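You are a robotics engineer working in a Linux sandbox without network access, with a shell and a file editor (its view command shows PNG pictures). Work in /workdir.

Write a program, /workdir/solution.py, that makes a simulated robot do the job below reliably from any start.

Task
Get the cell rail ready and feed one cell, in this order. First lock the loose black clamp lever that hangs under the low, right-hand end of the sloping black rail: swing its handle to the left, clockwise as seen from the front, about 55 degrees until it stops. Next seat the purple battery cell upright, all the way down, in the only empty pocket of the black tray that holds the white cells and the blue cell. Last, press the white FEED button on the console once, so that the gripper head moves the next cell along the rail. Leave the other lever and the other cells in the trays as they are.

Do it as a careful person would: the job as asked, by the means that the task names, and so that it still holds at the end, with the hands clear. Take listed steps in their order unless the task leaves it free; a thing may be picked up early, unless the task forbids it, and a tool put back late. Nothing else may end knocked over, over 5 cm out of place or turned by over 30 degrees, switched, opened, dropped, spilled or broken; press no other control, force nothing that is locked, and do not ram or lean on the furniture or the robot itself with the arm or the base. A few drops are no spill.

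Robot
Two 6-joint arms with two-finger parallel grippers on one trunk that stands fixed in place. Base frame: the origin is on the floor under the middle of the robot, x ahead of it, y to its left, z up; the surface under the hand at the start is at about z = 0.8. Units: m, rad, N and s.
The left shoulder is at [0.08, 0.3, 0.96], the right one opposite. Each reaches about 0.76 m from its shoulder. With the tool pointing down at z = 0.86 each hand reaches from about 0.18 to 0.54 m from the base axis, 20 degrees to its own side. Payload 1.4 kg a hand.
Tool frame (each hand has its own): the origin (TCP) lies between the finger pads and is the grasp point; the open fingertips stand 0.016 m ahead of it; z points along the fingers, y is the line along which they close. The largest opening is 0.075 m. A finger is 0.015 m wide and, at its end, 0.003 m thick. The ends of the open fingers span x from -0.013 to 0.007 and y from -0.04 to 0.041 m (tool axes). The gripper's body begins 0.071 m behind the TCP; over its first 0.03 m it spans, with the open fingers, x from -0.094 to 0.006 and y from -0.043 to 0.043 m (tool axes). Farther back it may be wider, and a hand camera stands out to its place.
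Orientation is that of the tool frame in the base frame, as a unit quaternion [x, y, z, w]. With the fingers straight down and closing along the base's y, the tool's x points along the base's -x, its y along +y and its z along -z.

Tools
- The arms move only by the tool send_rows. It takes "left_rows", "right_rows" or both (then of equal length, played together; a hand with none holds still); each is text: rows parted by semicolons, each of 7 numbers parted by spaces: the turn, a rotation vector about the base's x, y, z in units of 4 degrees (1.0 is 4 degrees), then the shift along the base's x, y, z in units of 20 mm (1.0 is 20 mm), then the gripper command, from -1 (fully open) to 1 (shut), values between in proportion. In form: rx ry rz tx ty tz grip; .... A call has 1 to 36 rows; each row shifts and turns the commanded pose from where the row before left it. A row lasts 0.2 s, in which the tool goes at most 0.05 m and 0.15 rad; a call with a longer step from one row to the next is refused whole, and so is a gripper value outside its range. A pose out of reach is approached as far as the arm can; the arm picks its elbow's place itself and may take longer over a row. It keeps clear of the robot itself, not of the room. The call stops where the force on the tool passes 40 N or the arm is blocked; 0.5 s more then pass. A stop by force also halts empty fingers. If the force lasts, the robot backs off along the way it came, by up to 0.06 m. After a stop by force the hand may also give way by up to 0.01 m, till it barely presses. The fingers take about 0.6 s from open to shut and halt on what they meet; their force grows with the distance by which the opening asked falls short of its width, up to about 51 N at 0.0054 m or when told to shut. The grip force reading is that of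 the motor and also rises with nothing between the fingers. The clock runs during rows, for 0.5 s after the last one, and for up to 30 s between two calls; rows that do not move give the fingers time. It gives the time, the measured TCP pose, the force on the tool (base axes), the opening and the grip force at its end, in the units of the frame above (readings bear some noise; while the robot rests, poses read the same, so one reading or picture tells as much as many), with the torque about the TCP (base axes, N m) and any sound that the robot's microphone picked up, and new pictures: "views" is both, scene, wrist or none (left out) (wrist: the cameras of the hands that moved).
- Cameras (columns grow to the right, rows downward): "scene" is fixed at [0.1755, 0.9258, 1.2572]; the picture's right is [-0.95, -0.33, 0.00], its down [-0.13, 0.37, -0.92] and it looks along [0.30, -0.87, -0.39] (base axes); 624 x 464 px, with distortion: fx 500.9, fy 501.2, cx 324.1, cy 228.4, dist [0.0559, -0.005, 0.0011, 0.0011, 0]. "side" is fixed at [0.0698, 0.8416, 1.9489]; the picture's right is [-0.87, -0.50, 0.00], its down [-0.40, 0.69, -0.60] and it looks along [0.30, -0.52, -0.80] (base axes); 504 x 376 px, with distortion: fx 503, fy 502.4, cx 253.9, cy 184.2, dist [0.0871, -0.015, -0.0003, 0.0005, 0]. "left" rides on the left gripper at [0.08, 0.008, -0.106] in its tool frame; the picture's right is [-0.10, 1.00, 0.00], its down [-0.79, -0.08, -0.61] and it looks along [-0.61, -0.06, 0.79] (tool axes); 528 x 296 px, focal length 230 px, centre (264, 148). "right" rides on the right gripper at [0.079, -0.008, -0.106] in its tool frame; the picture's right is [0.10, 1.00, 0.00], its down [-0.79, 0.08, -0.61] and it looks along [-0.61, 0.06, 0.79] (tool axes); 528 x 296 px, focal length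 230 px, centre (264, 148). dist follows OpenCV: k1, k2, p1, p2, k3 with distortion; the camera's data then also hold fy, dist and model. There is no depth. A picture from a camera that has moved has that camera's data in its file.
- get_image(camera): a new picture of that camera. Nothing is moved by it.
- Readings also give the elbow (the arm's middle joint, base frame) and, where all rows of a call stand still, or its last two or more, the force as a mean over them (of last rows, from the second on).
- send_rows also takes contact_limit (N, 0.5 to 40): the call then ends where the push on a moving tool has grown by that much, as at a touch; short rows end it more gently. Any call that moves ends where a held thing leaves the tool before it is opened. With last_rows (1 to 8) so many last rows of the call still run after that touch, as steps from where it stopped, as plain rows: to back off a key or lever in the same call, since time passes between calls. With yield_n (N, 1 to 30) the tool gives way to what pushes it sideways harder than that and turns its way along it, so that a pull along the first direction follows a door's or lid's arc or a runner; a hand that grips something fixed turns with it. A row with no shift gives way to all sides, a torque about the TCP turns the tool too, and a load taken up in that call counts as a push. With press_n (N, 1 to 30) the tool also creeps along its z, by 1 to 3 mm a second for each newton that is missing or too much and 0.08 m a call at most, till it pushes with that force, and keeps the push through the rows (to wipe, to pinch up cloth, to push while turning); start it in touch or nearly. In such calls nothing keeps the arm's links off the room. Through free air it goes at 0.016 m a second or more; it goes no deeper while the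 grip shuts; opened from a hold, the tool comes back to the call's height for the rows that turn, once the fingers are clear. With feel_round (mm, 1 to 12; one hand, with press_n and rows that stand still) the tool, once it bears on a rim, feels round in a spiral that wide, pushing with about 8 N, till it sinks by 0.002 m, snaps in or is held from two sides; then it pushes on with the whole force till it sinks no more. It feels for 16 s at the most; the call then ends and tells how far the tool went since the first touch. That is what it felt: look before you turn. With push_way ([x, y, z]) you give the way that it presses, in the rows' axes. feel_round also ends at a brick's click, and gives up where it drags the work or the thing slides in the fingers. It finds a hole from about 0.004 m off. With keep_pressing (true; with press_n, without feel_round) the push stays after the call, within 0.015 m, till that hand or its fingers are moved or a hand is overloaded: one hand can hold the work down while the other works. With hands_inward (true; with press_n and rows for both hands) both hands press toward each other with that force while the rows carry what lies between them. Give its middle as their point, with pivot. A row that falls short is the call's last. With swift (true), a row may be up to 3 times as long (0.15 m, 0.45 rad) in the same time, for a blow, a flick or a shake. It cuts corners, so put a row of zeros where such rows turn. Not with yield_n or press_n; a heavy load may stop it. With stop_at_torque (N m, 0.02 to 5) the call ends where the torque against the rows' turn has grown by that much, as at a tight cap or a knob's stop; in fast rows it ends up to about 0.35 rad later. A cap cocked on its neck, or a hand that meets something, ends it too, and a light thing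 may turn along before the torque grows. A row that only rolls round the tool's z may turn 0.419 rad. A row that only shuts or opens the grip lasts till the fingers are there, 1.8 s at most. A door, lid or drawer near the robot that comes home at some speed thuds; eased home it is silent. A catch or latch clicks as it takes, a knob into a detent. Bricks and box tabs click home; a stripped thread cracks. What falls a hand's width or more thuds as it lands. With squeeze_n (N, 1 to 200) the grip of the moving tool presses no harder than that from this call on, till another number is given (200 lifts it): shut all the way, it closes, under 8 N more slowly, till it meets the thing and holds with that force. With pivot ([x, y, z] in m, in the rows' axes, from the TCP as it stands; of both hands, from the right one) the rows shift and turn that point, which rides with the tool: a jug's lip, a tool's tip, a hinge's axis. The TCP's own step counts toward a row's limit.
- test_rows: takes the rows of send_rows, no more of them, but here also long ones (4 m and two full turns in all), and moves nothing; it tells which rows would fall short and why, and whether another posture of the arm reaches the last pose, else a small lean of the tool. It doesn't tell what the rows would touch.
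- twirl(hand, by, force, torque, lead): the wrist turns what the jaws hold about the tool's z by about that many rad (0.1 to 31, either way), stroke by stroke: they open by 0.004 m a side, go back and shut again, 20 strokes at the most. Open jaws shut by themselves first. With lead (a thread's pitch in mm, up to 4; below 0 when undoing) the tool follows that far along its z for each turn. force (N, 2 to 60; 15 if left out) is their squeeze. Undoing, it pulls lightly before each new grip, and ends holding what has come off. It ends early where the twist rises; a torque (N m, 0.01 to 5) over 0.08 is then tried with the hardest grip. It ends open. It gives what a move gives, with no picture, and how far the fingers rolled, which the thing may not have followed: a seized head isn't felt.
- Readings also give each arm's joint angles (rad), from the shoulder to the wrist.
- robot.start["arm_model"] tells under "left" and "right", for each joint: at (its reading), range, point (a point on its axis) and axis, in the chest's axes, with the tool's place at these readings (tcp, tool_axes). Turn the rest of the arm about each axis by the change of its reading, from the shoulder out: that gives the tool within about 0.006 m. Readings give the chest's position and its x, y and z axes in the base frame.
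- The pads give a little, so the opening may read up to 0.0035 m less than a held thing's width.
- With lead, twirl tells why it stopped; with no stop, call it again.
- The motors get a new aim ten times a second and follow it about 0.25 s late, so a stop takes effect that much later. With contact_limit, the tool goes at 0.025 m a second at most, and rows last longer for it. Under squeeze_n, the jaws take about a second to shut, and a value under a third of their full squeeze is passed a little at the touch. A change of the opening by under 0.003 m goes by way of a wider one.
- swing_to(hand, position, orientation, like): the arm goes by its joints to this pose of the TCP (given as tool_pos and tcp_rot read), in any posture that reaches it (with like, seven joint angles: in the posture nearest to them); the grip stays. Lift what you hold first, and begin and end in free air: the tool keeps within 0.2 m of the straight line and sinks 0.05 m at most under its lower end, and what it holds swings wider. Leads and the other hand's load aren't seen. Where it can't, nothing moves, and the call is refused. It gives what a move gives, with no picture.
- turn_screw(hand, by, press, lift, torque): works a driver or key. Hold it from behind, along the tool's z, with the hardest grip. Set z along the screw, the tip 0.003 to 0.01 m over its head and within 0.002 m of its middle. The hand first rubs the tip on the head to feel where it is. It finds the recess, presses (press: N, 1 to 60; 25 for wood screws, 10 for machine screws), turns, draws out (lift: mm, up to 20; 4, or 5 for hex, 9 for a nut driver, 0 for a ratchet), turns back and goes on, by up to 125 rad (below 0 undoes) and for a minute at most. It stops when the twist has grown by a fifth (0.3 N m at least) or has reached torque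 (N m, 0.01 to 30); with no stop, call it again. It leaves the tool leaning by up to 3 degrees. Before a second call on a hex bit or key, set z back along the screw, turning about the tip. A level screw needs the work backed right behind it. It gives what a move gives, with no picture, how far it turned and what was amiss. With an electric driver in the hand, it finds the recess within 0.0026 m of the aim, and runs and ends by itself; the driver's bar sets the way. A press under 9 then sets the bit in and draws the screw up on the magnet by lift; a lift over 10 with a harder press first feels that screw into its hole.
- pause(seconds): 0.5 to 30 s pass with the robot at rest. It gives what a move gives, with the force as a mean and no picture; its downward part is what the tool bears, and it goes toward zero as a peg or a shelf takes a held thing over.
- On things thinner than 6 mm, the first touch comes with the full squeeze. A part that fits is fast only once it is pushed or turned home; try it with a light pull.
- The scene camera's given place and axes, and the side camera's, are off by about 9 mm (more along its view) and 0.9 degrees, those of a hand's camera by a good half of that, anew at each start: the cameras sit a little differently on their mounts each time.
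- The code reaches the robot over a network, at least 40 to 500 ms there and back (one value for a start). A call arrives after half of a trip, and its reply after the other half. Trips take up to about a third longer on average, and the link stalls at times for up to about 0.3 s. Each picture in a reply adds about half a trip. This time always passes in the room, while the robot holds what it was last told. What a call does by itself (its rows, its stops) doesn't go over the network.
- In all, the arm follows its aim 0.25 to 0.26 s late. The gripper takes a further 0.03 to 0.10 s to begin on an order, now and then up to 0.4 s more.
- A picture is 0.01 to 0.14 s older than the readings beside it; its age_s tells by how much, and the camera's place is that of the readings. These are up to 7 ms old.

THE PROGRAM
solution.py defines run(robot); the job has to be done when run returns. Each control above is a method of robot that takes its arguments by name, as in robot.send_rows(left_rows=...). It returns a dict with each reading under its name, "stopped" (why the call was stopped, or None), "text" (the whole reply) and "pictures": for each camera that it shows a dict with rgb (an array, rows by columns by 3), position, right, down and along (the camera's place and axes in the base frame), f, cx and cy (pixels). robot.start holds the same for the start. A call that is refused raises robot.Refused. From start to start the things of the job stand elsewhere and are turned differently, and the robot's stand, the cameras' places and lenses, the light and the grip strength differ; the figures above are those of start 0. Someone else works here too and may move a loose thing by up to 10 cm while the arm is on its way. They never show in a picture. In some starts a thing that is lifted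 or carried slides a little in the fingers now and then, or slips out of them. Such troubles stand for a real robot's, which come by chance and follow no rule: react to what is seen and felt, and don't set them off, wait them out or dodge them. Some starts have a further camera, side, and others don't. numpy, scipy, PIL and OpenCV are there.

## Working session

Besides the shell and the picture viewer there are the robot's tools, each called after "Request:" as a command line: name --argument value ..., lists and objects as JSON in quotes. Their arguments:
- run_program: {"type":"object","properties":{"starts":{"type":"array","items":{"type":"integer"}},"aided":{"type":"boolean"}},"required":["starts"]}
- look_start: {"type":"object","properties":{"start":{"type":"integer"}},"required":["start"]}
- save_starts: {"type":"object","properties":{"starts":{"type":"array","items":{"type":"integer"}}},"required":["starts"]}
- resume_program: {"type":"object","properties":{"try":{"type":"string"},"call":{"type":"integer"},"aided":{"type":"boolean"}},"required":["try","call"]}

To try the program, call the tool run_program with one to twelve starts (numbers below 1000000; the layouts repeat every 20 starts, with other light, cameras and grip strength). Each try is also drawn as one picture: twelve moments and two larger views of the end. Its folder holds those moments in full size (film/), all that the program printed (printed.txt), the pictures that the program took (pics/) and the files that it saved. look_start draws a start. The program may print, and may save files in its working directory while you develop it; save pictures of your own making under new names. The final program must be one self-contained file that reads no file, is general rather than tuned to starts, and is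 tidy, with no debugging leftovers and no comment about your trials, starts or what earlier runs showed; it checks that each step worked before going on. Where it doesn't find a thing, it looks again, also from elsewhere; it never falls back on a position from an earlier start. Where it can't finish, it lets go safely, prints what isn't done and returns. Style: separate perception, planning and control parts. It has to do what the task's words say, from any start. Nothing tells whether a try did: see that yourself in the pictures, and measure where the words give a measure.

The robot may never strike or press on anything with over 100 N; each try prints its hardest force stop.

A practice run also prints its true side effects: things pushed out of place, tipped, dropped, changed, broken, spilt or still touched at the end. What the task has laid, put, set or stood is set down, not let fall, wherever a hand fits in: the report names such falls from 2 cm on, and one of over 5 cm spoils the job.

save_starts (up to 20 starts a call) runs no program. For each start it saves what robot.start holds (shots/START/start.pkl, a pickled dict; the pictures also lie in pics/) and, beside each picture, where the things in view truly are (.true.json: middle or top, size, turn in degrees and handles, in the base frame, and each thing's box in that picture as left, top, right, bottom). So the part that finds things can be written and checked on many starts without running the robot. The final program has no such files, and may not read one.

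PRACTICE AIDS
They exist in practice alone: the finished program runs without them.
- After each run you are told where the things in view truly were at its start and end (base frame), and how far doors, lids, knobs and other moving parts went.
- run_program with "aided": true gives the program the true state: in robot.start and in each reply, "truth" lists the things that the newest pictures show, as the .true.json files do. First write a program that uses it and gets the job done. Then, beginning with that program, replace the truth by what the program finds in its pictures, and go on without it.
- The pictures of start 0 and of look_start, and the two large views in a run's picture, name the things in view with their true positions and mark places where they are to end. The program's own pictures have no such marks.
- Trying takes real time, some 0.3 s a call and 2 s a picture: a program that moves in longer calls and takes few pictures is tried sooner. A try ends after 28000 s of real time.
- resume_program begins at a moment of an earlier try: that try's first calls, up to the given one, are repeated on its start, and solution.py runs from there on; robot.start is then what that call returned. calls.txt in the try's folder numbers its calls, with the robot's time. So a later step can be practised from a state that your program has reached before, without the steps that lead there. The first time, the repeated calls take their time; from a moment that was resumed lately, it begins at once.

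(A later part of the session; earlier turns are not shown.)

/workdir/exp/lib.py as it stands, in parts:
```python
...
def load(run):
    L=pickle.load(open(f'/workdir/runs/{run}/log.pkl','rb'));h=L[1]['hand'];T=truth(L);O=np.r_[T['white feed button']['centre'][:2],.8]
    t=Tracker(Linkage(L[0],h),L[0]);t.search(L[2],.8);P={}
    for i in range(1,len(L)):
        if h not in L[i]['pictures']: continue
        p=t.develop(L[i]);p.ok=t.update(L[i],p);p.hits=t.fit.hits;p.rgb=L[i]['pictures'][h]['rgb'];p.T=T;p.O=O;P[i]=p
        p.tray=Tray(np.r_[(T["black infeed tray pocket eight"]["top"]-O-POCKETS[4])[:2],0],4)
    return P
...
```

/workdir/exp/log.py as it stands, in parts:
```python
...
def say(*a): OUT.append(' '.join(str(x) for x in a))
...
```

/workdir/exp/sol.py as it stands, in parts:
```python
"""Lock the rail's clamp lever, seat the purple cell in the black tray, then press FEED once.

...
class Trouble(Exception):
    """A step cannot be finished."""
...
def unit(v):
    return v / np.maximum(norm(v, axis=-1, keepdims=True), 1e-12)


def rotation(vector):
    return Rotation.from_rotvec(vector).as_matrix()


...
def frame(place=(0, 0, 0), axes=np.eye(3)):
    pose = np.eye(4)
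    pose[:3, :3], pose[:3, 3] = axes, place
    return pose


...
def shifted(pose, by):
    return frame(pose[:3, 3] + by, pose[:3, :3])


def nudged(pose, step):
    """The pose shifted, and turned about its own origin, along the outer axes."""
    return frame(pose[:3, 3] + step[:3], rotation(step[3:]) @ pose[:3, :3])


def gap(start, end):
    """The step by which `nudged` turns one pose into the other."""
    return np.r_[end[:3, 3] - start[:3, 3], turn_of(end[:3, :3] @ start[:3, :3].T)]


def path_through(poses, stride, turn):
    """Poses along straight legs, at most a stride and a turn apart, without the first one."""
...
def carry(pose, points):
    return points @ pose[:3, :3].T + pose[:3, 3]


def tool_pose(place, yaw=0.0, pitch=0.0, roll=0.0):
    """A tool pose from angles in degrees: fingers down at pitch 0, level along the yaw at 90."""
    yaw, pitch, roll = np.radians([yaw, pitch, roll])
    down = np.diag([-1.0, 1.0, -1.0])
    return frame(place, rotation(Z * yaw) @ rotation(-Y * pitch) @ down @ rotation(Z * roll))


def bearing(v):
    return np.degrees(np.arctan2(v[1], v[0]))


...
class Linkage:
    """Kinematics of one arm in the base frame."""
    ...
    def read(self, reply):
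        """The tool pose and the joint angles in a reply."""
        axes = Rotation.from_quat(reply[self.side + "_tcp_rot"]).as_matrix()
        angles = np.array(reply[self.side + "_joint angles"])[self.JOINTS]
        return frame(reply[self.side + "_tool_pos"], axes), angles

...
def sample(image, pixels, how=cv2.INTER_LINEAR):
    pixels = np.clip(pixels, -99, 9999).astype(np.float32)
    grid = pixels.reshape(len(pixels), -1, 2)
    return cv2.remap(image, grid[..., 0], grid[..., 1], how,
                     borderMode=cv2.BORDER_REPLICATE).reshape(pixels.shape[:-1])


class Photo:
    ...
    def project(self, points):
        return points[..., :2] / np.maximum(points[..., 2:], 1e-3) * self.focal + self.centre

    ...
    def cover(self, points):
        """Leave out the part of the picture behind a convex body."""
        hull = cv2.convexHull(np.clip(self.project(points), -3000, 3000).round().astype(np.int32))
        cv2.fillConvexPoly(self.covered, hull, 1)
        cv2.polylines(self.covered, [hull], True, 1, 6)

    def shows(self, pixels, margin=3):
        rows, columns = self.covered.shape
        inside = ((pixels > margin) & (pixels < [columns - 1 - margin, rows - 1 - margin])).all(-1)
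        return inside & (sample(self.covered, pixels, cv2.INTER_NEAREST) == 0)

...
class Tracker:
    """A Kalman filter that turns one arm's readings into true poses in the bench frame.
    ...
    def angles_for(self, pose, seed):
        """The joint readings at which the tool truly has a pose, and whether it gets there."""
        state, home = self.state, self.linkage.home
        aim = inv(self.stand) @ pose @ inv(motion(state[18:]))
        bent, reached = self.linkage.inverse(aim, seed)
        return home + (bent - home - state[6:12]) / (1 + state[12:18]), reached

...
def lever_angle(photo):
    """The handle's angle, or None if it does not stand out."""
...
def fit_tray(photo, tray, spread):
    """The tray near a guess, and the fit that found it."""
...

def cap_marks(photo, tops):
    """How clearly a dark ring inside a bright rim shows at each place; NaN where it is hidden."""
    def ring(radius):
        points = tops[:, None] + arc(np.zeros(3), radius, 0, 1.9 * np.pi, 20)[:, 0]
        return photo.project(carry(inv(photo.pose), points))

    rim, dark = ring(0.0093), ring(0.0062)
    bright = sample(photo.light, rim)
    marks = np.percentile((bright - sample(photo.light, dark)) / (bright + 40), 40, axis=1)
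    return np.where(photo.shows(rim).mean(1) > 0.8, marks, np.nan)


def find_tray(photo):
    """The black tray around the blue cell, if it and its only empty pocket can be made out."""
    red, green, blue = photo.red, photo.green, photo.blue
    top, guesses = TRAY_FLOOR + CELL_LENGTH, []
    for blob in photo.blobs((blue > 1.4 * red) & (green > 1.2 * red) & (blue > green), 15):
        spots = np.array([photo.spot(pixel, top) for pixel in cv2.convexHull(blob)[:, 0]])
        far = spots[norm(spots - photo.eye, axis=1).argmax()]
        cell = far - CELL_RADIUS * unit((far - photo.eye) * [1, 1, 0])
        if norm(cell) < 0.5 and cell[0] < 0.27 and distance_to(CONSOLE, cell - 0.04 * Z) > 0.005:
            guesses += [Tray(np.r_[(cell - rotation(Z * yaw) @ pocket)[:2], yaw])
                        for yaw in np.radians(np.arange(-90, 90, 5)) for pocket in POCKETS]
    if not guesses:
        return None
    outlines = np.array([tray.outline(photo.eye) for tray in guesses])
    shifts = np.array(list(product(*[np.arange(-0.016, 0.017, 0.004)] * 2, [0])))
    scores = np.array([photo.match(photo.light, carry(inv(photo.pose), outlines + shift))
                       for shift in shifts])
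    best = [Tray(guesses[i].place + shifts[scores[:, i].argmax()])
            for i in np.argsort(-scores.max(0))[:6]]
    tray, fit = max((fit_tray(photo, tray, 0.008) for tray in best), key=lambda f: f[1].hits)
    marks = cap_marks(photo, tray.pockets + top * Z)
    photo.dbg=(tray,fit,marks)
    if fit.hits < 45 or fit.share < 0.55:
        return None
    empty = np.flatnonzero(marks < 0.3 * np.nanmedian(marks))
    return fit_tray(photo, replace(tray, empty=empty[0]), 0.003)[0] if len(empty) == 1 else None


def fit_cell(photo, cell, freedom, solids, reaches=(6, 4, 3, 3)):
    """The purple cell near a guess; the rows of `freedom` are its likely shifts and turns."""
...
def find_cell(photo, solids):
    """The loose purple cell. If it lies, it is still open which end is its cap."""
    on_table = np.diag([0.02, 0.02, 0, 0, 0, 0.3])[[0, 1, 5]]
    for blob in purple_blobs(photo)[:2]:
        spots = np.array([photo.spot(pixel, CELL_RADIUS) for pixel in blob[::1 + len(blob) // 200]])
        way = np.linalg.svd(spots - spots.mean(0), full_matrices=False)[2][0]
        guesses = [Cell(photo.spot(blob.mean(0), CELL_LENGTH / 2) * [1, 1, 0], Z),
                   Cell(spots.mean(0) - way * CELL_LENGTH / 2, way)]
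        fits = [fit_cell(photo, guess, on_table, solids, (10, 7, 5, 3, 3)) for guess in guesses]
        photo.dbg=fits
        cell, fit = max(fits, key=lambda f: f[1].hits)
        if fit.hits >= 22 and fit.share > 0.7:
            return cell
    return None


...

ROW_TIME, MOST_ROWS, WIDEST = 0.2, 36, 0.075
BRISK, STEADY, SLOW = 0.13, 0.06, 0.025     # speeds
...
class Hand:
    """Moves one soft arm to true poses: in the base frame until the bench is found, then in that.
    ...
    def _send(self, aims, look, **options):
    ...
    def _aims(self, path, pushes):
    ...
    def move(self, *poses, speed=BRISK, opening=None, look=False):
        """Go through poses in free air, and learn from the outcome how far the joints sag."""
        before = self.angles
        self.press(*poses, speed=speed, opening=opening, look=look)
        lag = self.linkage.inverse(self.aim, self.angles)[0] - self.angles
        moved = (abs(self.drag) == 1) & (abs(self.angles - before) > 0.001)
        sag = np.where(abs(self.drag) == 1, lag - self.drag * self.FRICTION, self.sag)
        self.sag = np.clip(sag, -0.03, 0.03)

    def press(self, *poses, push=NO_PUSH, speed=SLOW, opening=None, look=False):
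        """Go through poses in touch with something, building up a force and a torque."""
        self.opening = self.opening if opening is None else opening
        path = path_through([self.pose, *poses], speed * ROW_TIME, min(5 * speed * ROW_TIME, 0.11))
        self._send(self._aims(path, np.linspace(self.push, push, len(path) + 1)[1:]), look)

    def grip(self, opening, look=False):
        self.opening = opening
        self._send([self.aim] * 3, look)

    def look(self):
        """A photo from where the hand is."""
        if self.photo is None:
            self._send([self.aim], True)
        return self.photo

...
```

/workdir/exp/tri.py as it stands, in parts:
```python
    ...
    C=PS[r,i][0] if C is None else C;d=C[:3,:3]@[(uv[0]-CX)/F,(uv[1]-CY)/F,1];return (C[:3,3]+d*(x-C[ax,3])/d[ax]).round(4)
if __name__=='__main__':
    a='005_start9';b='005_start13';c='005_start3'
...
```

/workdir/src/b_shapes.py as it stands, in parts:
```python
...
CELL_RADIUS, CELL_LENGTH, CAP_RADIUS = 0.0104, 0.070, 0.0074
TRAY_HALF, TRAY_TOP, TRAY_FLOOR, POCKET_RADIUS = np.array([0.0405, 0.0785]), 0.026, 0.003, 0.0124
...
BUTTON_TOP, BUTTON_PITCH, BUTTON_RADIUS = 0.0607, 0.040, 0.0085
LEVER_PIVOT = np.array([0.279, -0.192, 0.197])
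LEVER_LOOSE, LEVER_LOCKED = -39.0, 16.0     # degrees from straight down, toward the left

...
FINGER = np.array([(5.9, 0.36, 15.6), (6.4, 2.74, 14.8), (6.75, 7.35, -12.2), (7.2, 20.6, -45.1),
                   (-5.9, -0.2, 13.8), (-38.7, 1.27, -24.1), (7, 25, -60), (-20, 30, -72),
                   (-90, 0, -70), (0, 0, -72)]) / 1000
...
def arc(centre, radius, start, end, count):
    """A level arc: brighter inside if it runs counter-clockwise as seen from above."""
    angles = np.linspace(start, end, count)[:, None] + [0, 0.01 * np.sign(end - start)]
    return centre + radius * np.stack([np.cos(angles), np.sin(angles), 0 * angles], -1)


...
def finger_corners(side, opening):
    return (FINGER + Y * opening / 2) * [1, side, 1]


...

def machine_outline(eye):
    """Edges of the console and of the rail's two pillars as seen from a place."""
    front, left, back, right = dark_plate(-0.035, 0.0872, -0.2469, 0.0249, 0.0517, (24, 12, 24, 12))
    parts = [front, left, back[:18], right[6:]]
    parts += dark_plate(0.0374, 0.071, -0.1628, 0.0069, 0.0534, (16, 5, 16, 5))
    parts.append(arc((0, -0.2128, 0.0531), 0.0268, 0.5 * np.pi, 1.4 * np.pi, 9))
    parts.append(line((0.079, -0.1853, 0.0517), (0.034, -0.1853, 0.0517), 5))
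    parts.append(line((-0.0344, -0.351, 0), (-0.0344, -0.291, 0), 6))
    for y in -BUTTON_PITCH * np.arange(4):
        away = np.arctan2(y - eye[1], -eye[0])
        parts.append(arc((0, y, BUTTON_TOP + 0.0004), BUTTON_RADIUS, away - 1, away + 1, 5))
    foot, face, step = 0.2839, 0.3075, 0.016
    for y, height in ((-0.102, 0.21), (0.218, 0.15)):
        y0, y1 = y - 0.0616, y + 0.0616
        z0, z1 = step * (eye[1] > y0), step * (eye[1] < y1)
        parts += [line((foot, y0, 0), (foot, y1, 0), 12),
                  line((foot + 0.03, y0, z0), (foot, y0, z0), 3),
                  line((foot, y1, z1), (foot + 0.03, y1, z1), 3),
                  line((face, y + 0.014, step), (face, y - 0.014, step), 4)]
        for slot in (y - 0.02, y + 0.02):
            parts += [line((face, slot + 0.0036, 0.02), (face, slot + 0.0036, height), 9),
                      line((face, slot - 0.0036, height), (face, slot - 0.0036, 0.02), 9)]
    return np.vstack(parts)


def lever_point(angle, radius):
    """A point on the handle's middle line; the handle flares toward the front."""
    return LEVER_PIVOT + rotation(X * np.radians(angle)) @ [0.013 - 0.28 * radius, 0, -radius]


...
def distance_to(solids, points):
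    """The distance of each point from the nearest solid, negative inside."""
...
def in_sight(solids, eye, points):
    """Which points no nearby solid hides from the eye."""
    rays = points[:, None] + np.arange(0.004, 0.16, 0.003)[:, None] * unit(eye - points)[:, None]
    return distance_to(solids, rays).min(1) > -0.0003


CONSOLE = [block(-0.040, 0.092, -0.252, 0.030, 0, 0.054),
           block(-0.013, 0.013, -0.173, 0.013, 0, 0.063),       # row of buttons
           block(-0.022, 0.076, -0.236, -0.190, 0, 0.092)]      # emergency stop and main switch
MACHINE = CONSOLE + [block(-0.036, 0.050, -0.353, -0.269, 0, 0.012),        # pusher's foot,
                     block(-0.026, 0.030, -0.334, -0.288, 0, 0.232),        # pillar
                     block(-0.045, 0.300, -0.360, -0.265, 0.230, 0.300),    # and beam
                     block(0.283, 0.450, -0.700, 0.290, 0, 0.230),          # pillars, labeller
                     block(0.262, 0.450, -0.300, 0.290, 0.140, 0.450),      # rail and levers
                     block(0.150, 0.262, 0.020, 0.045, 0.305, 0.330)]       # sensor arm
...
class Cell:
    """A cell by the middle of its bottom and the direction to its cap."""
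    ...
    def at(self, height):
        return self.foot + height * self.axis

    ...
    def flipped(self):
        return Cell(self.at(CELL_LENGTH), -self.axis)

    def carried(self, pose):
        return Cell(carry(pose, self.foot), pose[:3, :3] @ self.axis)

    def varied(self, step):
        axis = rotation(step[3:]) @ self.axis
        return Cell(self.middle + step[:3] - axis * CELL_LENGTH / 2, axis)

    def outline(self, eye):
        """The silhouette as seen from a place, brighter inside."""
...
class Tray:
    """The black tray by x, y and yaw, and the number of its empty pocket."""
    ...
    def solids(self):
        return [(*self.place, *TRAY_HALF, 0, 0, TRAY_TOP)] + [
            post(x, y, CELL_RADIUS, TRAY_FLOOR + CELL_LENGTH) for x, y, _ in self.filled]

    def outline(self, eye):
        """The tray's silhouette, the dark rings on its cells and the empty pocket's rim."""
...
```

View /workdir/v/a.png

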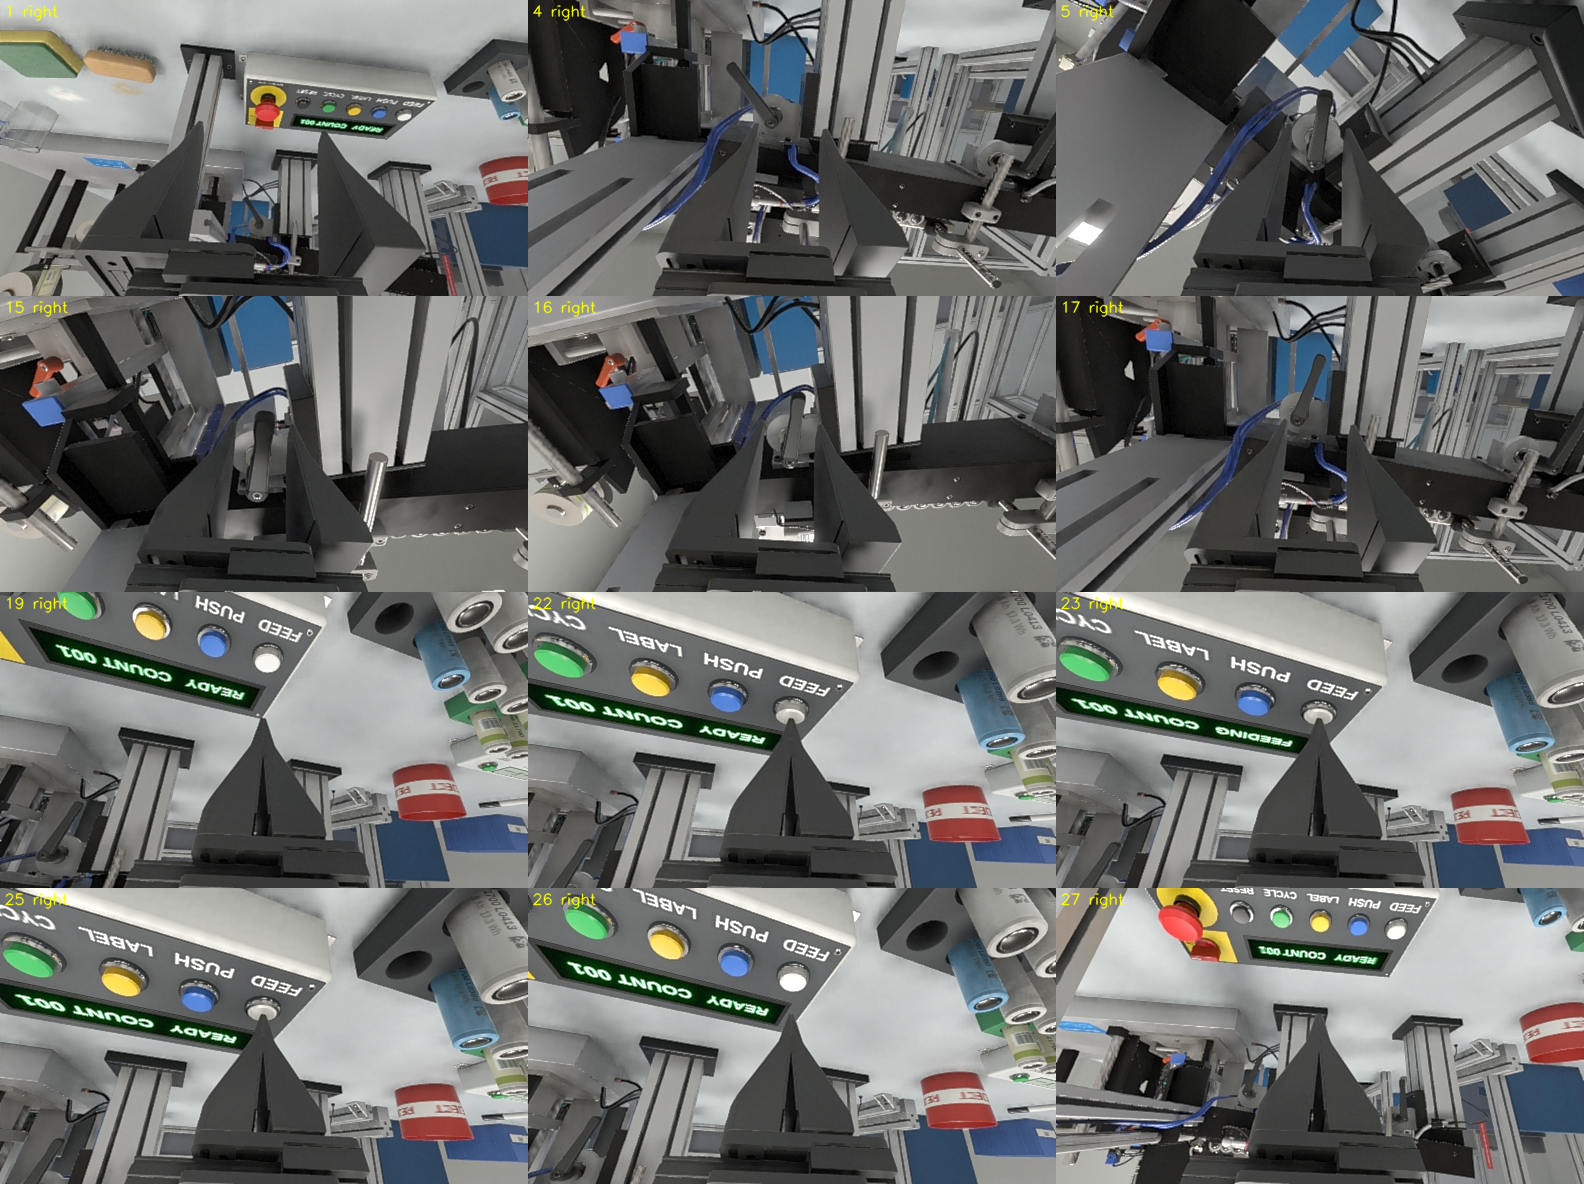

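```bash
cd /workdir && python3 - <<'P'
p='src/b_shapes.py';s=open(p).read()
s=s.replace("-39.0, 16.0","-38.0, 17.0")
s=s.replace('''def machine_outline(eye):''','''def hand_body(opening):
    """Points spread over the fingers, the gripper, the wrist and the camera, in tool axes."""
    parts = [list(product((-0.094, -0.06, -0.027, 0.006), (-0.046, 0, 0.046), (-0.071, -0.11))),
             list(product((-0.135, -0.07, -0.005), (-0.04, 0.04), (-0.16, -0.23))),
             list(product((0.065, 0.095), (-0.022, 0, 0.022), (-0.096, -0.122)))]
    for side in (-1, 1):
        corners = finger_corners(side, opening)
        parts += [np.linspace(corners[a], corners[b], 7) for a, b in ((1, 2), (2, 3), (4, 5), (0, 9))]
    return np.vstack(parts)


def machine_outline(eye):''')
s=s.replace('''    def varied(self, step):''','''    def frame(self, side):
        """A frame at the foot, with z along the cell and y as near to a direction as can be."""
        across = unit(np.cross(side, self.axis))
        return frame(self.foot, np.array([across, np.cross(self.axis, across), self.axis]).T)

    def ring(self, height, radius, count):
        pose = self.frame(np.eye(3)[abs(self.axis).argmin()])
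        return carry(pose, arc(height * Z, radius, 0, 2 * np.pi, count + 1)[1:, 0])

    def body(self):
        return np.vstack([self.ring(height, CELL_RADIUS, 8) for height in (0, 0.025, 0.05)])

    def varied(self, step):''')
open(p,'w').write(s)

p='src/d_things.py';s=open(p).read()
s=s.replace('''def cap_marks(photo, tops):
    """How clearly a dark ring inside a bright rim shows at each place; NaN where it is hidden."""
    def ring(radius):
        points = tops[:, None] + arc(np.zeros(3), radius, 0, 1.9 * np.pi, 20)[:, 0]
''','''def cap_marks(photo, cells):
    """How clearly each cell's cap shows as a dark ring in a bright rim; NaN where it is hidden."""
    def ring(radius):
        points = np.array([cell.ring(CELL_LENGTH, radius, 20) for cell in cells])
''').replace("cap_marks(photo, tray.pockets + top * Z)","cap_marks(photo, [Cell(pocket + TRAY_FLOOR * Z, Z) for pocket in tray.pockets])")
s=s.replace("if fit.hits >= 22 and fit.share > 0.7:","if fit.hits >= 22 and fit.share > 0.7 and norm(cell.middle - photo.eye) < 0.55:")
s+='''

def follow_tray(photo, tray):
    """The tray where it was last seen, else wherever it shows; None if it does not."""
    near, fit = fit_tray(photo, tray, 0.002)
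    return near if fit.hits >= 20 and fit.share > 0.5 else find_tray(photo)


def follow_hold(photo, tool, hold, solids):
    """The held cell in tool axes: by the least change that explains the photo, if any does."""
    cell, side = hold.carried(tool), tool[:3, 1]
    across, arm = np.cross(side, cell.axis), cell.middle - tool[:3, 3]
    moves = np.array([np.r_[way, 0, 0, 0] for way in (cell.axis, across, side)]
                     + [np.r_[np.cross(way, arm), way] for way in (side, across)])
    fits = [fit_cell(photo, cell, moves * np.array(spread)[:, None], solids, reaches)
            for spread, reaches in (((5e-4, 5e-4, 5e-4, 0.006, 0.01), (3, 3)),
                                    ((0.01, 5e-4, 5e-4, 0.006, 0.01), (20, 12, 6, 3, 3)),
                                    ((0.01, 0.004, 7e-4, 0.15, 0.02), (24, 16, 9, 5, 3, 3)))]
    photo.dbg=fits
    most = max(fit.hits for _, fit in fits)
    for seen, fit in fits:
        if fit.hits >= max(most - 3, 20) and fit.share > 0.6 and norm(fit.values) < 5:
            return seen.carried(inv(tool))
    return hold


def seated_cell(photo, tray):
    """The purple cell as it stands in the tray's empty pocket, at whatever depth; else None."""
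    freedom = np.diag([0.001, 0.001, 0.008, 0.02, 0.02, 0])[:5]
    cell, fit = fit_cell(photo, Cell(tray.seat, Z), freedom, tray.solids() + CONSOLE)
    photo.dbg=fit
    return cell if fit.hits >= 14 and fit.share > 0.6 else None


def display_text(photo):
    """How brightly the console's display is lit along its length; NaN where it is hidden."""
    grid = np.array([[(x, y, 0.0534) for x in np.linspace(0.046, 0.062, 9)]
                     for y in np.arange(-0.16, 0.004, 0.001)])
    pixels = photo.project(carry(inv(photo.pose), grid))
    lit = np.where(photo.shows(pixels), sample(photo.green, pixels), np.nan).mean(1)
    return np.convolve(lit, np.ones(5) / 5, "valid")


def text_changed(before, after):
    both = np.isfinite(before + after)
    return both.sum() > 40 and np.corrcoef(before[both], after[both])[0, 1] < 0.75
'''
open(p,'w').write(s)

p='src/f_control.py';s=open(p).read()
s=s.replace('''        before = self.angles
''','').replace('''        moved = (abs(self.drag) == 1) & (abs(self.angles - before) > 0.001)
        sag = np.where(abs(self.drag) == 1, lag - self.drag * self.FRICTION, self.sag)
        self.sag = np.clip(sag, -0.03, 0.03)
''','''        surprise = (lag - self.drag * self.FRICTION - self.sag) * (abs(self.drag) == 1)
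        self.sag = np.clip(self.sag + 0.5 * surprise, -0.03, 0.03)
''').replace('''        self._send(self._aims(path, np.linspace(self.push, push, len(path) + 1)[1:]), look)
''','''        last_step = gap(path[-1], ([self.pose] + path)[-2])
        path[-1:] = [nudged(path[-1], last_step * share) for share in (0.4, 0.12, 0)]
        self._send(self._aims(path, np.linspace(self.push, push, len(path) + 1)[1:]), look)
''')
open(p,'w').write(s)
P
cat > src/e_planning.py <<'P'
# ======================================================================================
# Planning
# ======================================================================================

WIDEST, GRASP_OPENING, RELEASE_OPENING, LEVER_OPENING = 0.075, 0.06, 0.03, 0.036

# The way to the lever leads over the console and past the pusher; it ends with a view of it.
LEVER_WAY = [tool_pose((-0.08, -0.15, 0.23), 0, 30), tool_pose((0.08, -0.17, 0.20), 0, 50)]
LEVER_VIEWS = [tool_pose((0.17, -0.175, 0.19), 0, 68), tool_pose((0.14, -0.16, 0.21), -6, 58),
               tool_pose((0.20, -0.185, 0.18), 0, 76)]

# Places to search, the likeliest first, and free places in front of the console.
TRAY_PLACES = [(x, y, 0.04) for y in (0.13, 0.25, 0.0) for x in (0.0, -0.12, 0.1)]
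CELL_PLACES = [(x, y, 0.01) for x in (-0.2, -0.1, -0.28, 0.02, 0.15)
               for y in (-0.08, 0.1, -0.26, 0.28, -0.44)]
SPARE_PLACES = np.array(list(product((-0.22, -0.18, -0.14, -0.11), (-0.2, -0.15, -0.1, -0.05), [0])))


def lever_grip(angle, back=0.0):
    """The tool pose that holds the handle, or stands some way back from it."""
    level = tool_pose((0, 0, 0), pitch=86)[:3, :3]
    return frame(lever_point(angle, 0.047) - back * X, rotation(X * np.radians(angle)) @ level)


def grip_angle(tool):
    """The angle of the handle that a tool pose holds."""
    return bearing(tool[1:3, 1])


def planned_hold(lean, depth, ahead):
    """A cell in tool axes that is upright at a tool pitch of `lean`, held `depth` below its cap."""
    axis = tool_pose((0, 0, 0), pitch=lean)[2, :3]
    return Cell(np.array([-0.002, 0, ahead]) - (CELL_LENGTH - depth) * axis, axis)


def holding_pose(hold, cell, yaw):
    """The tool pose, heading along a yaw, that has a held cell where `cell` is."""
    return cell.frame(rotation(Z * np.radians(yaw)) @ Y) @ inv(hold.frame(Y))


def heading(tool):
    return bearing(np.cross(tool[:3, 1], Z))


def raised(pose, height):
    return shifted(pose, max(height - pose[2, 3], 0) * Z)


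class Planner:
    """Finds poses and routes that one arm reaches and that keep clear of the known things."""

    def __init__(self, tracker, tray):
        self.tracker, self.tray = tracker, tray
        self.solids = MACHINE + (tray.solids() if tray else [])
        self.shoulder = carry(tracker.stand, tracker.linkage.points[0])

    def outward(self, place):
        return bearing(place - self.shoulder)

    def reaches(self, pose):
        """Whether the arm gets there with play left in its joints and a bend in its elbow."""
        linkage = self.tracker.linkage
        angles, reached = self.tracker.angles_for(pose, linkage.home)
        slack = np.minimum(angles - linkage.low, linkage.high - angles).min()
        return reached and slack > 0.05 and angles[2] > 0.55 and abs(angles[4] - np.pi / 2) < 1.15

    def allows(self, poses, body, margin, floor=0.001):
        points = np.array([carry(pose, body) for pose in poses])
        return (points[..., 2].min() > floor and distance_to(self.solids, points).min() > margin
                and all(map(self.reaches, poses)))

    def route(self, start, end, hold=None):
        """Waypoints up, across and down; a held cell is carried as low as is safe."""
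        if hold:
            body, floor = np.vstack([hand_body(2 * CELL_RADIUS), hold.body()]), 0.012
        else:
            body, floor = hand_body(WIDEST), CELL_LENGTH + 0.015
        yaw = self.outward((start + end)[:3, 3] / 2)
        between = tool_pose(self.shoulder * [1, 1, 0] + rotation(Z * np.radians(yaw)) @ X * 0.28, yaw, 20)
        for detour, height in product(([], [between]), np.arange(0.04, 0.23, 0.015)):
            legs = [raised(pose, height) for pose in (start, *detour, end)]
            if self.allows(path_through(legs, 0.015, 0.15), body, 0.014, floor):
                return legs + [end]
        return None

    def view(self, place, yaw, slant, distance):
        """A tool pose whose camera sees a place along a yaw, at a slant from straight down."""
        sight = tool_pose((0, 0, 0), yaw, slant)[:3, 2]
        options = []
        for aside, pitch in product(range(-100, 101, 20), range(-20, 51, 5)):
            pose = tool_pose((0, 0, 0), self.outward(place) + aside, pitch)
            camera = pose @ self.tracker.mount
            right, down, ahead = sight @ camera[:3, :3]
            if abs(right) < 0.9 * ahead and -0.5 * ahead < down < -0.2 * ahead:
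                cost = np.hypot(right / ahead / 2, down / ahead + 0.35) + abs(aside) / 200
                options.append((cost, shifted(pose, place - distance * sight - camera[:3, 3])))
        poses = (pose for _, pose in sorted(options, key=lambda option: option[0]))
        return next((p for p in poses if self.allows([p], hand_body(WIDEST), 0.02, 0.04)), None)

    def put_yaw(self, hold, foot):
        """The best heading at which a held cell can be stood at a place, and let go."""
        def hidden(pose):
            eye = (pose @ self.tracker.mount)[:3, 3] + TRAY_TOP * Z
            return 1 - in_sight(self.solids, eye, goal.ring(TRAY_TOP, CELL_RADIUS, 12)).mean()

        goal, outward = Cell(foot, Z), self.outward(foot)
        asides = (0, 8, -8, 16, -16, 24, -24, 32, -32, 45, -45, 60, -60, 75, -75, 90, -90)
        poses = {aside: holding_pose(hold, goal, outward + aside) for aside in asides}
        body = hand_body(RELEASE_OPENING)
        for aside in sorted(asides, key=lambda aside: abs(aside) + 60 * hidden(poses[aside])):
            pose = poses[aside]
            bulk = carry(pose, body[body[:, 2] < -0.06])
            if (distance_to(self.solids, bulk).min() > 0.008
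                    and self.allows([pose, shifted(pose, 0.09 * Z)], body, 0.002, 0.006)):
                return outward + aside
        return None

    def put(self, hold, feet):
        """The first of some places at which a held cell can be stood, and the heading for it."""
        choices = ((foot, self.put_yaw(hold, foot)) for foot in feet)
        return next(((foot, yaw) for foot, yaw in choices if yaw is not None), None)

    def spare_places(self, near):
        free = SPARE_PLACES[distance_to(self.solids, SPARE_PLACES + 0.01 * Z) > 0.06]
        return sorted(free, key=lambda foot: norm(foot - near) - 2 * min(foot[0], -0.14))

    def grasp(self, cell):
        """A hold and a heading to take the cell: to its seat if that works, else to stand it anew."""
        outward = self.outward(cell.middle)
        if cell.stands:
            holds = [planned_hold(lean, depth, 0) for depth in (0.017, 0.012, 0.008)
                     for lean in (20, 25, 15, 30, 35, 10, 40, 0, 45, 50)]
            yaws = [outward + aside for aside in (0, 20, -20, 40, -40, 65, -65, 90, -90)]
        else:
            holds = [planned_hold(lean, 0.018, 0.006) for lean in (45, 50, 55, 60, 65, -45, -50, 70)]
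            yaws = [bearing(cell.axis)]
        body = hand_body(GRASP_OPENING)
        goals = [[self.tray.seat]] * int(cell.stands) + [self.spare_places(cell.middle)[:4]]
        for feet, hold in product(goals, holds):
            for yaw in yaws:
                yaw += 180 * (hold.axis[0] > 0.5)
                pose = holding_pose(hold, cell, yaw)
                if self.allows([pose, shifted(pose, 0.05 * Z)], body, 0.005):
                    if self.put(hold, feet):
                        return hold, yaw
                    break
        return None

    def button_pose(self):
        """The tool pose whose shut fingertips touch the middle of FEED."""
        for pitch, aside in product((25, 32, 18, 40), (0, -15, 15, -30, 30)):
            pose = tool_pose(BUTTON_TOP * Z, self.outward(np.zeros(3)) + aside, pitch)
            pose = pose @ frame(-FINGER[0] * [1, 0, 1])
            body = hand_body(0)
            if self.allows([pose, shifted(pose, 0.05 * Z)], body[body[:, 2] < -0.01], 0.015):
                return pose
        raise Trouble("the FEED button cannot be reached")
P
sed -i 's/^ROW_TIME, MOST_ROWS, WIDEST = 0.2, 36, 0.075/ROW_TIME, MOST_ROWS = 0.2, 36/' src/f_control.py
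cat > src/g_job.py <<'P'
# ======================================================================================
# The job
# ======================================================================================

class Setback(Trouble):
    """An attempt at the cell has failed, and a new one may begin."""


def downward(force):
    return np.r_[-force * Z, 0, 0, 0]


def clockwise(torque):
    return np.r_[0, 0, 0, torque * X]


class Job:
    def __init__(self, robot):
        self.hands = [Hand(robot, side) for side in ("right", "left")]
        self.hand = self.hands[0]
        self.table = self.hand.pose[2, 3] - 0.085
        self.tray = None
        self.hold = None        # the cell in tool axes, while it is in the hand

    @property
    def planner(self):
        return Planner(self.hand.tracker, self.tray)

    # Getting about

    def sight_console(self, hand, yaw):
        """Raise a hand and look for the console along a yaw from its shoulder."""
        way = rotation(Z * np.radians(yaw)) @ X
        place = hand.linkage.points[0] * [1, 1, 0] + 0.3 * way + (self.table + 0.21) * Z
        hand.move(raised(hand.pose, self.table + 0.125), tool_pose(place, yaw, 25), look=True)
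        return hand.find_bench(self.table)

    def find_bench(self, hands):
        for yaw, hand in product((0, 20, -20, 40, -40), hands):
            if self.sight_console(hand, yaw):
                self.hand = hand
                return
        raise Trouble("the console was not found")

    def choose_hand(self, place):
        """Go on with the hand whose shoulder is clearly nearer to a place."""
        def distance(hand):
            shoulder = carry(self.hand.tracker.stand, hand.linkage.points[0])
            return norm(shoulder - place) + 0.08 * (hand is not self.hand)

        if not self.hand.tracker.found:
            self.find_bench(self.hands)
        hand = min(self.hands, key=distance)
        if hand is not self.hand:
            self.withdraw()
            self.hand = hand
            if not hand.tracker.found:
                self.find_bench([hand])

    def travel(self, pose, opening=None):
        route = self.planner.route(self.hand.pose, pose, self.hold)
        if route is None:
            raise Setback("there is no free way for the hand")
        self.hand.move(*route, opening=opening, look=True)

    def look_at(self, place, slant, distance, yaw=None, opening=None):
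        """A photo of a place, or None if the camera cannot get there."""
        place, planner = np.array(place), self.planner
        pose = planner.view(place, planner.outward(place) if yaw is None else yaw, slant, distance)
        if pose is None or planner.route(self.hand.pose, pose, self.hold) is None:
            return None
        self.travel(pose, opening)
        return self.hand.photo

    def withdraw(self):
        hand = self.hand
        if hand.tracker.found:
            place = carry(hand.tracker.stand, hand.first_pose[:3, 3] + [-0.07, 0, 0.1])
            self.travel(tool_pose(place, self.planner.outward(place), 15))

    # The lever

    def lock_lever(self):
        self.choose_hand(LEVER_WAY[0][:3, 3])
        self.travel(LEVER_WAY[0], LEVER_OPENING)
        self.hand.move(LEVER_WAY[1], look=True)
        try:
            angle = self.see_lever()
            for _ in range(3):
                stopped = self.swing_lever(angle)
                angle = self.see_lever()
                if stopped and angle > LEVER_LOCKED - 5:
                    return
            raise Trouble("the lever did not reach its stop")
        finally:
            self.hand.move(*LEVER_WAY[::-1])

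    def see_lever(self):
        for view in LEVER_VIEWS:
            self.hand.move(view, look=True)
            angle = lever_angle(self.hand.photo)
            if angle is not None:
                return angle
        raise Trouble("the lever was not found")

    def swing_lever(self, angle):
        """Grip the handle, turn it and let go; tells whether its stop was felt."""
        hand = self.hand
        hand.move(lever_grip(0, 0.07), lever_grip(angle, 0.045), look=True)
        try:
            hand.move(lever_grip(angle), speed=STEADY)
            hand.grip(0)
            return 0.008 < hand.width < 0.019 and self.turn_to_stop()
        finally:
            hand.press(hand.pose)
            hand.grip(LEVER_OPENING)
            hand.move(shifted(hand.pose, -0.045 * X), lever_grip(0, 0.07), speed=STEADY)

    def turn_to_stop(self):
        hand = self.hand
        sweep = np.linspace(grip_angle(hand.pose), LEVER_LOCKED, 10)[1:]
        hand.press(*map(lever_grip, sweep), push=clockwise(0.3), speed=STEADY)
        for torque in (0.45, 0.5, 0.55, 0.7, 0.85, 1.0):
            before = grip_angle(hand.pose)
            hand.press(lever_grip(before + 1), push=clockwise(torque))
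            if grip_angle(hand.pose) < before + 0.4 and before > LEVER_LOCKED - 3:
                return True
        return False

    # The cell

    def seat_cell(self):
        self.survey_tray()
        last_seen = None
        for _ in range(10):
            try:
                cell = self.locate_cell(last_seen)
                last_seen = cell.middle
                self.choose_hand((cell.middle + self.tray.seat) / 2)
                self.pick_up(cell)
                last_seen = self.deliver()
                if self.is_seated(last_seen):
                    return
            except Setback as setback:
                print(f"Starting again with the cell: {setback}.")
                if self.hold:
                    last_seen = self.set_down()
        raise Trouble("the purple cell could not be seated")

    def survey_tray(self):
        for (slant, aside), place in product(((35, 15), (45, -10)), TRAY_PLACES):
            yaw = self.planner.outward(np.array(place)) + aside
            photo = self.look_at(place, slant, 0.26, yaw, opening=0)
            tray = photo and find_tray(photo)
            if tray:
                self.tray = tray
                return
        raise Trouble("the black tray with one empty pocket was not found")

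    def locate_cell(self, last_seen):
        places = CELL_PLACES if last_seen is None else [last_seen, *CELL_PLACES]
        for slant, place in product((20, 42), places):
            photo = self.look_at(place, slant, 0.28, opening=WIDEST)
            cell = photo and find_cell(photo, self.planner.solids)
            if cell:
                return cell if cell.stands else self.find_cap(cell)
        raise Trouble("the purple cell was not found")

    def find_cap(self, cell):
        """The lying cell with its axis toward the end that shows a cap."""
        marks = []
        for end in (cell, cell.flipped()):
            photo = self.look_at(end.at(CELL_LENGTH), 40, 0.2, bearing(-end.axis))
            seen = photo and find_cell(photo, self.planner.solids)
            if seen:
                cell = seen if seen.axis @ cell.axis > 0 else seen.flipped()
                seen = seen if seen.axis @ end.axis > 0 else seen.flipped()
            marks.append(cap_marks(photo, [seen])[0] if seen else 0.15)
        say('marks',np.array(marks)*100)
        return cell if marks[0] > marks[1] else cell.flipped()

    def pick_up(self, cell):
        hand, plan = self.hand, self.planner.grasp(cell)
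        if plan is None:
            raise Setback("the hand cannot get at it")
        hold, yaw = plan
        say('grasp',cell,'lean',np.degrees(np.arctan2(-hold.axis[0],-hold.axis[2])),'yaw',yaw,norm(hold.foot))
        self.travel(shifted(holding_pose(hold, cell, yaw), 0.05 * Z), GRASP_OPENING)
        for _ in range(4):
            seen = find_cell(hand.photo, self.planner.solids)
            say('seen',seen and (seen.middle*1e3,bearing(seen.axis)),[(f.hits,f.shown) for _,f in getattr(hand.photo,'dbg',[])])
            if not seen or seen.stands != cell.stands or norm(seen.middle - cell.middle) > 0.015:
                raise Setback("it is not where it was")
            cell = seen if seen.axis @ cell.axis > 0 else seen.flipped()
            grasp = holding_pose(hold, cell, yaw)
            if norm(gap(hand.pose, grasp)[:3]) < 0.002:
                break
            hand.move(raised(grasp, hand.pose[2, 3] - 0.005), grasp, speed=STEADY, look=True)
        hand.grip(0, look=True)
        hold = cell.carried(inv(hand.pose))
        self.hold = Cell(hold.foot * [1, 0, 1], unit(hold.axis * [1, 0, 1]))
        self.held_cell()
        hand.move(shifted(hand.pose, 0.02 * Z), speed=STEADY, look=True)
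        self.held_cell()

    def held_cell(self):
        """Where the held cell is now, by the fingers' opening and a photo."""
        hand = self.hand
        photo = hand.look()
        if abs(hand.width - 2 * CELL_RADIUS) > 0.006:
            self.hold = None
            raise Setback("it is not in the fingers")
        self.hold = follow_hold(photo, hand.pose, self.hold, self.planner.solids)
        cell = self.hold.carried(hand.pose)
        say('hold',self.hold.foot*1e3,np.degrees(np.arctan2(-self.hold.axis[0],-self.hold.axis[2])).round(1),[(int(f.hits),int(f.shown),round(float(norm(f.values)),1)) for _,f in photo.dbg],'foot',cell.foot*1e3,check(cell))
        return cell

    def deliver(self):
        """Put the held cell into its pocket, or stand it on the table for a better grip."""
        yaw = self.planner.put_yaw(self.hold, self.tray.seat)
        if yaw is None:
            return self.set_down()
        self.travel(holding_pose(self.hold, Cell(self.tray.seat + 0.045 * Z, Z), yaw))
        for offset in ((0, 0), (0, 0), (2, 0), (-2, 0), (0, 2), (0, -2), (4, 0), (-4, 0)):
            yaw = self.hover(yaw, np.r_[offset, 0] / 1000)
            if self.enter_pocket():
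                self.lower_and_release(self.tray.seat, RELEASE_OPENING)
                return self.tray.seat
        raise Setback("it does not go into the pocket")

    def hover(self, yaw, offset):
        """Bring the held cell upright just over the pocket, watching both."""
        hand = self.hand
        for _ in range(6):
            cell = self.held_cell()
            hand.photo.cover(carry(inv(hand.photo.pose), cell.outline(hand.photo.eye)[:, 0]))
            tray = follow_tray(hand.photo, self.tray)
            if tray is None:
                raise Setback("the tray is not where it was")
            self.tray = tray
            goal = Cell(tray.seat * [1, 1, 0] + offset + (TRAY_TOP + 0.006) * Z, Z)
            miss = goal.foot - cell.foot
            say('tray',tray.seat*1e3,'miss',miss*1e3)
            if norm(miss[:2]) < 0.001 and abs(miss[2]) < 0.005 and cell.axis[2] > 0.999:
                break
            pose = holding_pose(self.hold, goal, yaw)
            hand.move(raised(hand.pose, pose[2, 3]), pose, speed=SLOW, look=True)
        return yaw

    def enter_pocket(self):
        hand = self.hand
        above = hand.pose
        height = self.hold.carried(above).foot[2]
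        hand.press(shifted(above, (TRAY_TOP - 0.011 - height) * Z), look=True)
        if self.held_cell().foot[2] < TRAY_TOP - 0.005:
            return True
        hand.move(above, speed=SLOW, look=True)
        return False

    def lower_and_release(self, foot, opening):
        hand = self.hand
        height = self.hold.carried(hand.pose).foot[2]
        hand.press(shifted(hand.pose, (foot[2] - height) * Z), push=downward(2), look=True)
        self.held_cell()
        hand.press(hand.pose)
        hand.grip(opening)
        self.hold = None
        hand.move(shifted(hand.pose, 0.05 * Z), speed=STEADY)

    def set_down(self):
        """Stand the held cell on a free part of the table."""
        planner = self.planner
        plan = planner.put(self.hold, planner.spare_places(self.hand.pose[:3, 3]))
        if plan is None:
            raise Trouble("there is no place to stand the cell")
        foot, yaw = plan
        self.travel(holding_pose(self.hold, Cell(foot + 0.025 * Z, Z), yaw))
        self.held_cell()
        self.hand.move(holding_pose(self.hold, Cell(foot + 0.008 * Z, Z), yaw), speed=STEADY)
        self.lower_and_release(foot, GRASP_OPENING)
        return foot

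    def is_seated(self, last_seen):
        if norm(last_seen - self.tray.seat) > 0.01:
            return False
        for slant, aside in ((45, 25), (40, 45), (45, 0)):
            photo = self.look_at(self.tray.seat + 0.04 * Z, slant, 0.22,
                                 self.planner.outward(self.tray.seat) + aside, opening=0)
            self.tray = photo and follow_tray(photo, self.tray) or self.tray
            cell = photo and seated_cell(photo, self.tray)
            say('seated',cell and (cell.foot*1e3,cell.axis*57),photo and (photo.dbg.hits,photo.dbg.shown))
            if cell and cell.foot[2] < TRAY_FLOOR + 0.004:
                return True
        return False

    # The button

    def press_feed(self):
        self.choose_hand(np.zeros(3))
        hand, touch = self.hand, self.planner.button_pose()
        self.travel(shifted(touch, 0.04 * Z), opening=0)
        for force in (3, 6, 10):
            for _ in range(4):
                hand.move(shifted(touch, 0.009 * Z), speed=STEADY, look=True)
                if norm(gap(hand.pose, touch)[:2]) < 0.002:
                    break
            before = display_text(hand.photo)
            hand.press(shifted(touch, -0.002 * Z), push=downward(force), look=True)
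            clicked = "click" in hand.reply.get("heard", "")
            feeding = text_changed(before, display_text(hand.photo))
            say('feed',clicked,feeding)
            hand.move(shifted(touch, 0.04 * Z), speed=STEADY)
            if clicked or feeding:
                return
        raise Trouble("the FEED button did not respond")

    def finish(self):
        """Put down what is still held, and take the hand out of the way."""
        if self.hold:
            self.set_down()
        self.withdraw()


def run(robot):
    job = Job(robot)
    steps = [("lock the clamp lever", job.lock_lever), ("seat the purple cell", job.seat_cell),
             ("press FEED", job.press_feed)]
    try:
        while steps:
            steps[0][1]()
            print(f"Done: {steps.pop(0)[0]}.")
    except (Trouble, robot.Refused) as trouble:
        print(f"Not done: {', '.join(name for name, _ in steps)} ({trouble}).")
    try:
        job.finish()
    except (Trouble, robot.Refused) as trouble:
        print(f"The hand could not be cleared away ({trouble}).")
P
cat >> exp/log.py <<'P'
def check(c):
    if 'purple returned cell' not in TRUTH: return ''
    t=TRUTH['purple returned cell'];O=np.r_[TRUTH['white feed button']['centre'][:2],.8]
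    return f"true-err {(c.middle+O-t['centre'])*1e3} tilt {t.get('tilt')} vs {np.degrees(np.arccos(min(1,c.axis[2]))):.1f}"
P
./build.sh solution.py exp/log.py && ./build.sh exp/sol.py exp/log.py && cat > exp/t6.py <<'P'
from lib import *
# offline planning check over layouts
FY={**{k:.421 for k in(0,10,18)},**{k:-.079 for k in(1,2,4,11,13,14,17,19)},**{k:-.179 for k in(3,5,6,7,8,12,15,16)},9:-.229}
D={0:(.432,.336,.317),1:(.473,.287,-.221),2:(.592,.427,-.203),3:(.499,.294,-.104),4:(.484,.27,-.057),5:(.62,.373,-.306),6:(.413,.283,-.15),7:(.595,.349,-.24),8:(.512,.315,-.229),9:(.428,.291,-.367),10:(.441,.274,.31),11:(.49,.308,-.067),12:(.411,.275,-.277),13:(.629,.417,-.066),14:(.593,.413,-.127),15:(.638,.437,-.303),16:(.618,.353,-.154),17:(.457,.242,-.237),18:(.6,.394,.281),19:(.483,.292,-.149)}
def setup(k):
    S=pickle.load(open(f'/workdir/shots/{k}/start.pkl','rb'));h='left' if FY[k]>0 else 'right'
    t=Tracker(Linkage(S,h),S);O=np.array([.517,FY[k],.8]);t.base=frame(-O);t.found=True
    tray=Tray(np.array([D[k][0]-.517-.019,.139,0]),4);return Planner(t,tray),np.r_[D[k][1:],.8]-O
lean=lambda h:round(np.degrees(np.arctan2(-h.axis[0],-h.axis[2])))
if __name__=='__main__':
  for k in range(20):
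    P,c=setup(k);a=rotation(Z*.436)@X
    cell=Cell(c,Z) if k!=12 else Cell(c+.0105*Z-.035*a,a)
    t0=time.time();g=P.grasp(cell)
    if not g: print(k,'none');continue
    hold,yaw=g;py=P.put_yaw(hold,P.tray.seat);s=''
    if py is not None:
        r=P.route(shifted(holding_pose(hold,cell,yaw),.02*Z),holding_pose(hold,Cell(P.tray.seat+.045*Z,Z),py),hold)
        s=f'put {py:.0f} out {P.outward(P.tray.seat):.0f} route {r and [round(hold.carried(p).foot[2]*1e3) for p in r]}'
    else: s=str(P.put(hold,P.spare_places(c)))
    v=[P.view(np.array(p),P.outward(np.array(p))+15,35,.26) is not None for p in TRAY_PLACES];w=[P.view(np.array(p),P.outward(np.array(p)),20,.28) is not None for p in CELL_PLACES]
    z=[P.view(P.tray.seat+.04*Z,P.outward(P.tray.seat)+a_,s_,.22) is not None for s_,a_ in ((45, 25), (40, 45), (45, 0))]
    P.button_pose();f=lambda v:''.join(str(int(x)) for x in v)
    print(k,'lean',lean(hold),'depth %.0f'%(70-1e3*norm(hold.foot-[-.002,0,0])),'yaw %.0f'%yaw,s,f(v),f(w),f(z),'%.1fs'%(time.time()-t0))
P
cd exp && python3 t6.py
```

```text
0 lean 20 depth 17 yaw 4 put 37 out 29 route [78, 78, 48] 111110111 1111111111111111110000000 111 1.5s
1 lean 20 depth 17 yaw 19 put 36 out 36 route [93, 93, 48] 110110111 1111111101111111100100000 111 2.1s
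2 lean 45 depth 17 yaw 15 put 14 out 30 route [93, 93, 48] 110010111 1111111101111111000100000 110 2.7s
3 lean 20 depth 17 yaw 40 put 25 out 25 route [93, 93, 48] 111110111 1111111111111111100000000 111 1.6s
4 lean 25 depth 17 yaw 49 put 36 out 36 route [93, 93, 48] 111110111 1111111101111111100100000 111 2.1s
5 lean 40 depth 17 yaw -1 put 12 out 20 route [93, 93, 48] 111110111 1111111111111111100000000 111 2.0s
6 lean 20 depth 17 yaw 34 put 30 out 30 route [93, 93, 48] 111110111 1111111111111111100000000 111 1.5s
7 lean 35 depth 17 yaw 12 put 29 out 21 route [93, 93, 48] 111110111 1111111111111111100000000 111 1.8s
8 lean 20 depth 17 yaw 16 put 24 out 24 route [93, 93, 48] 111110111 1111111111111111110000000 111 1.6s
9 lean 20 depth 17 yaw -16 put 23 out 23 route [93, 93, 48] 111111111 1111111111111111110000000 111 1.5s
10 lean 20 depth 17 yaw 3 put 28 out 28 route [93, 93, 48] 111110111 1111111111111111100000000 111 1.5s
11 lean 25 depth 17 yaw 43 put 35 out 35 route [93, 93, 48] 111110111 1111111101111111100100000 111 2.0s
12 lean 55 depth 14 yaw 25 put 75 out 30 route None 111110111 1111111111111111110000000 111 1.5s
13 lean 20 depth 17 yaw 33 (array([-0.11, -0.05,  0.  ]), np.float64(26.227124627645573)) 111110111 1111111101111111110100000 000 3.5s
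14 lean 45 depth 17 yaw 26 put 14 out 30 route [93, 93, 48] 110010111 1111111101111111000100000 110 2.6s
15 lean 45 depth 12 yaw -0 put 3 out 19 route [88, 88, 48] 111110111 1111111111111111110000000 110 2.3s
16 lean 40 depth 17 yaw 26 put 12 out 20 route [93, 93, 48] 111110111 1111111111111111100000000 111 1.8s
17 lean 20 depth 17 yaw 19 put 37 out 37 route [93, 93, 48] 110010111 1111111101111111010100000 111 1.9s
18 lean 35 depth 17 yaw -3 put 29 out 21 route [93, 93, 48] 111110111 1111111111111111110000000 111 1.7s
19 lean 25 depth 17 yaw 33 put 36 out 36 route [93, 93, 48] 110110111 1111111101111111110100000 111 1.9s
```

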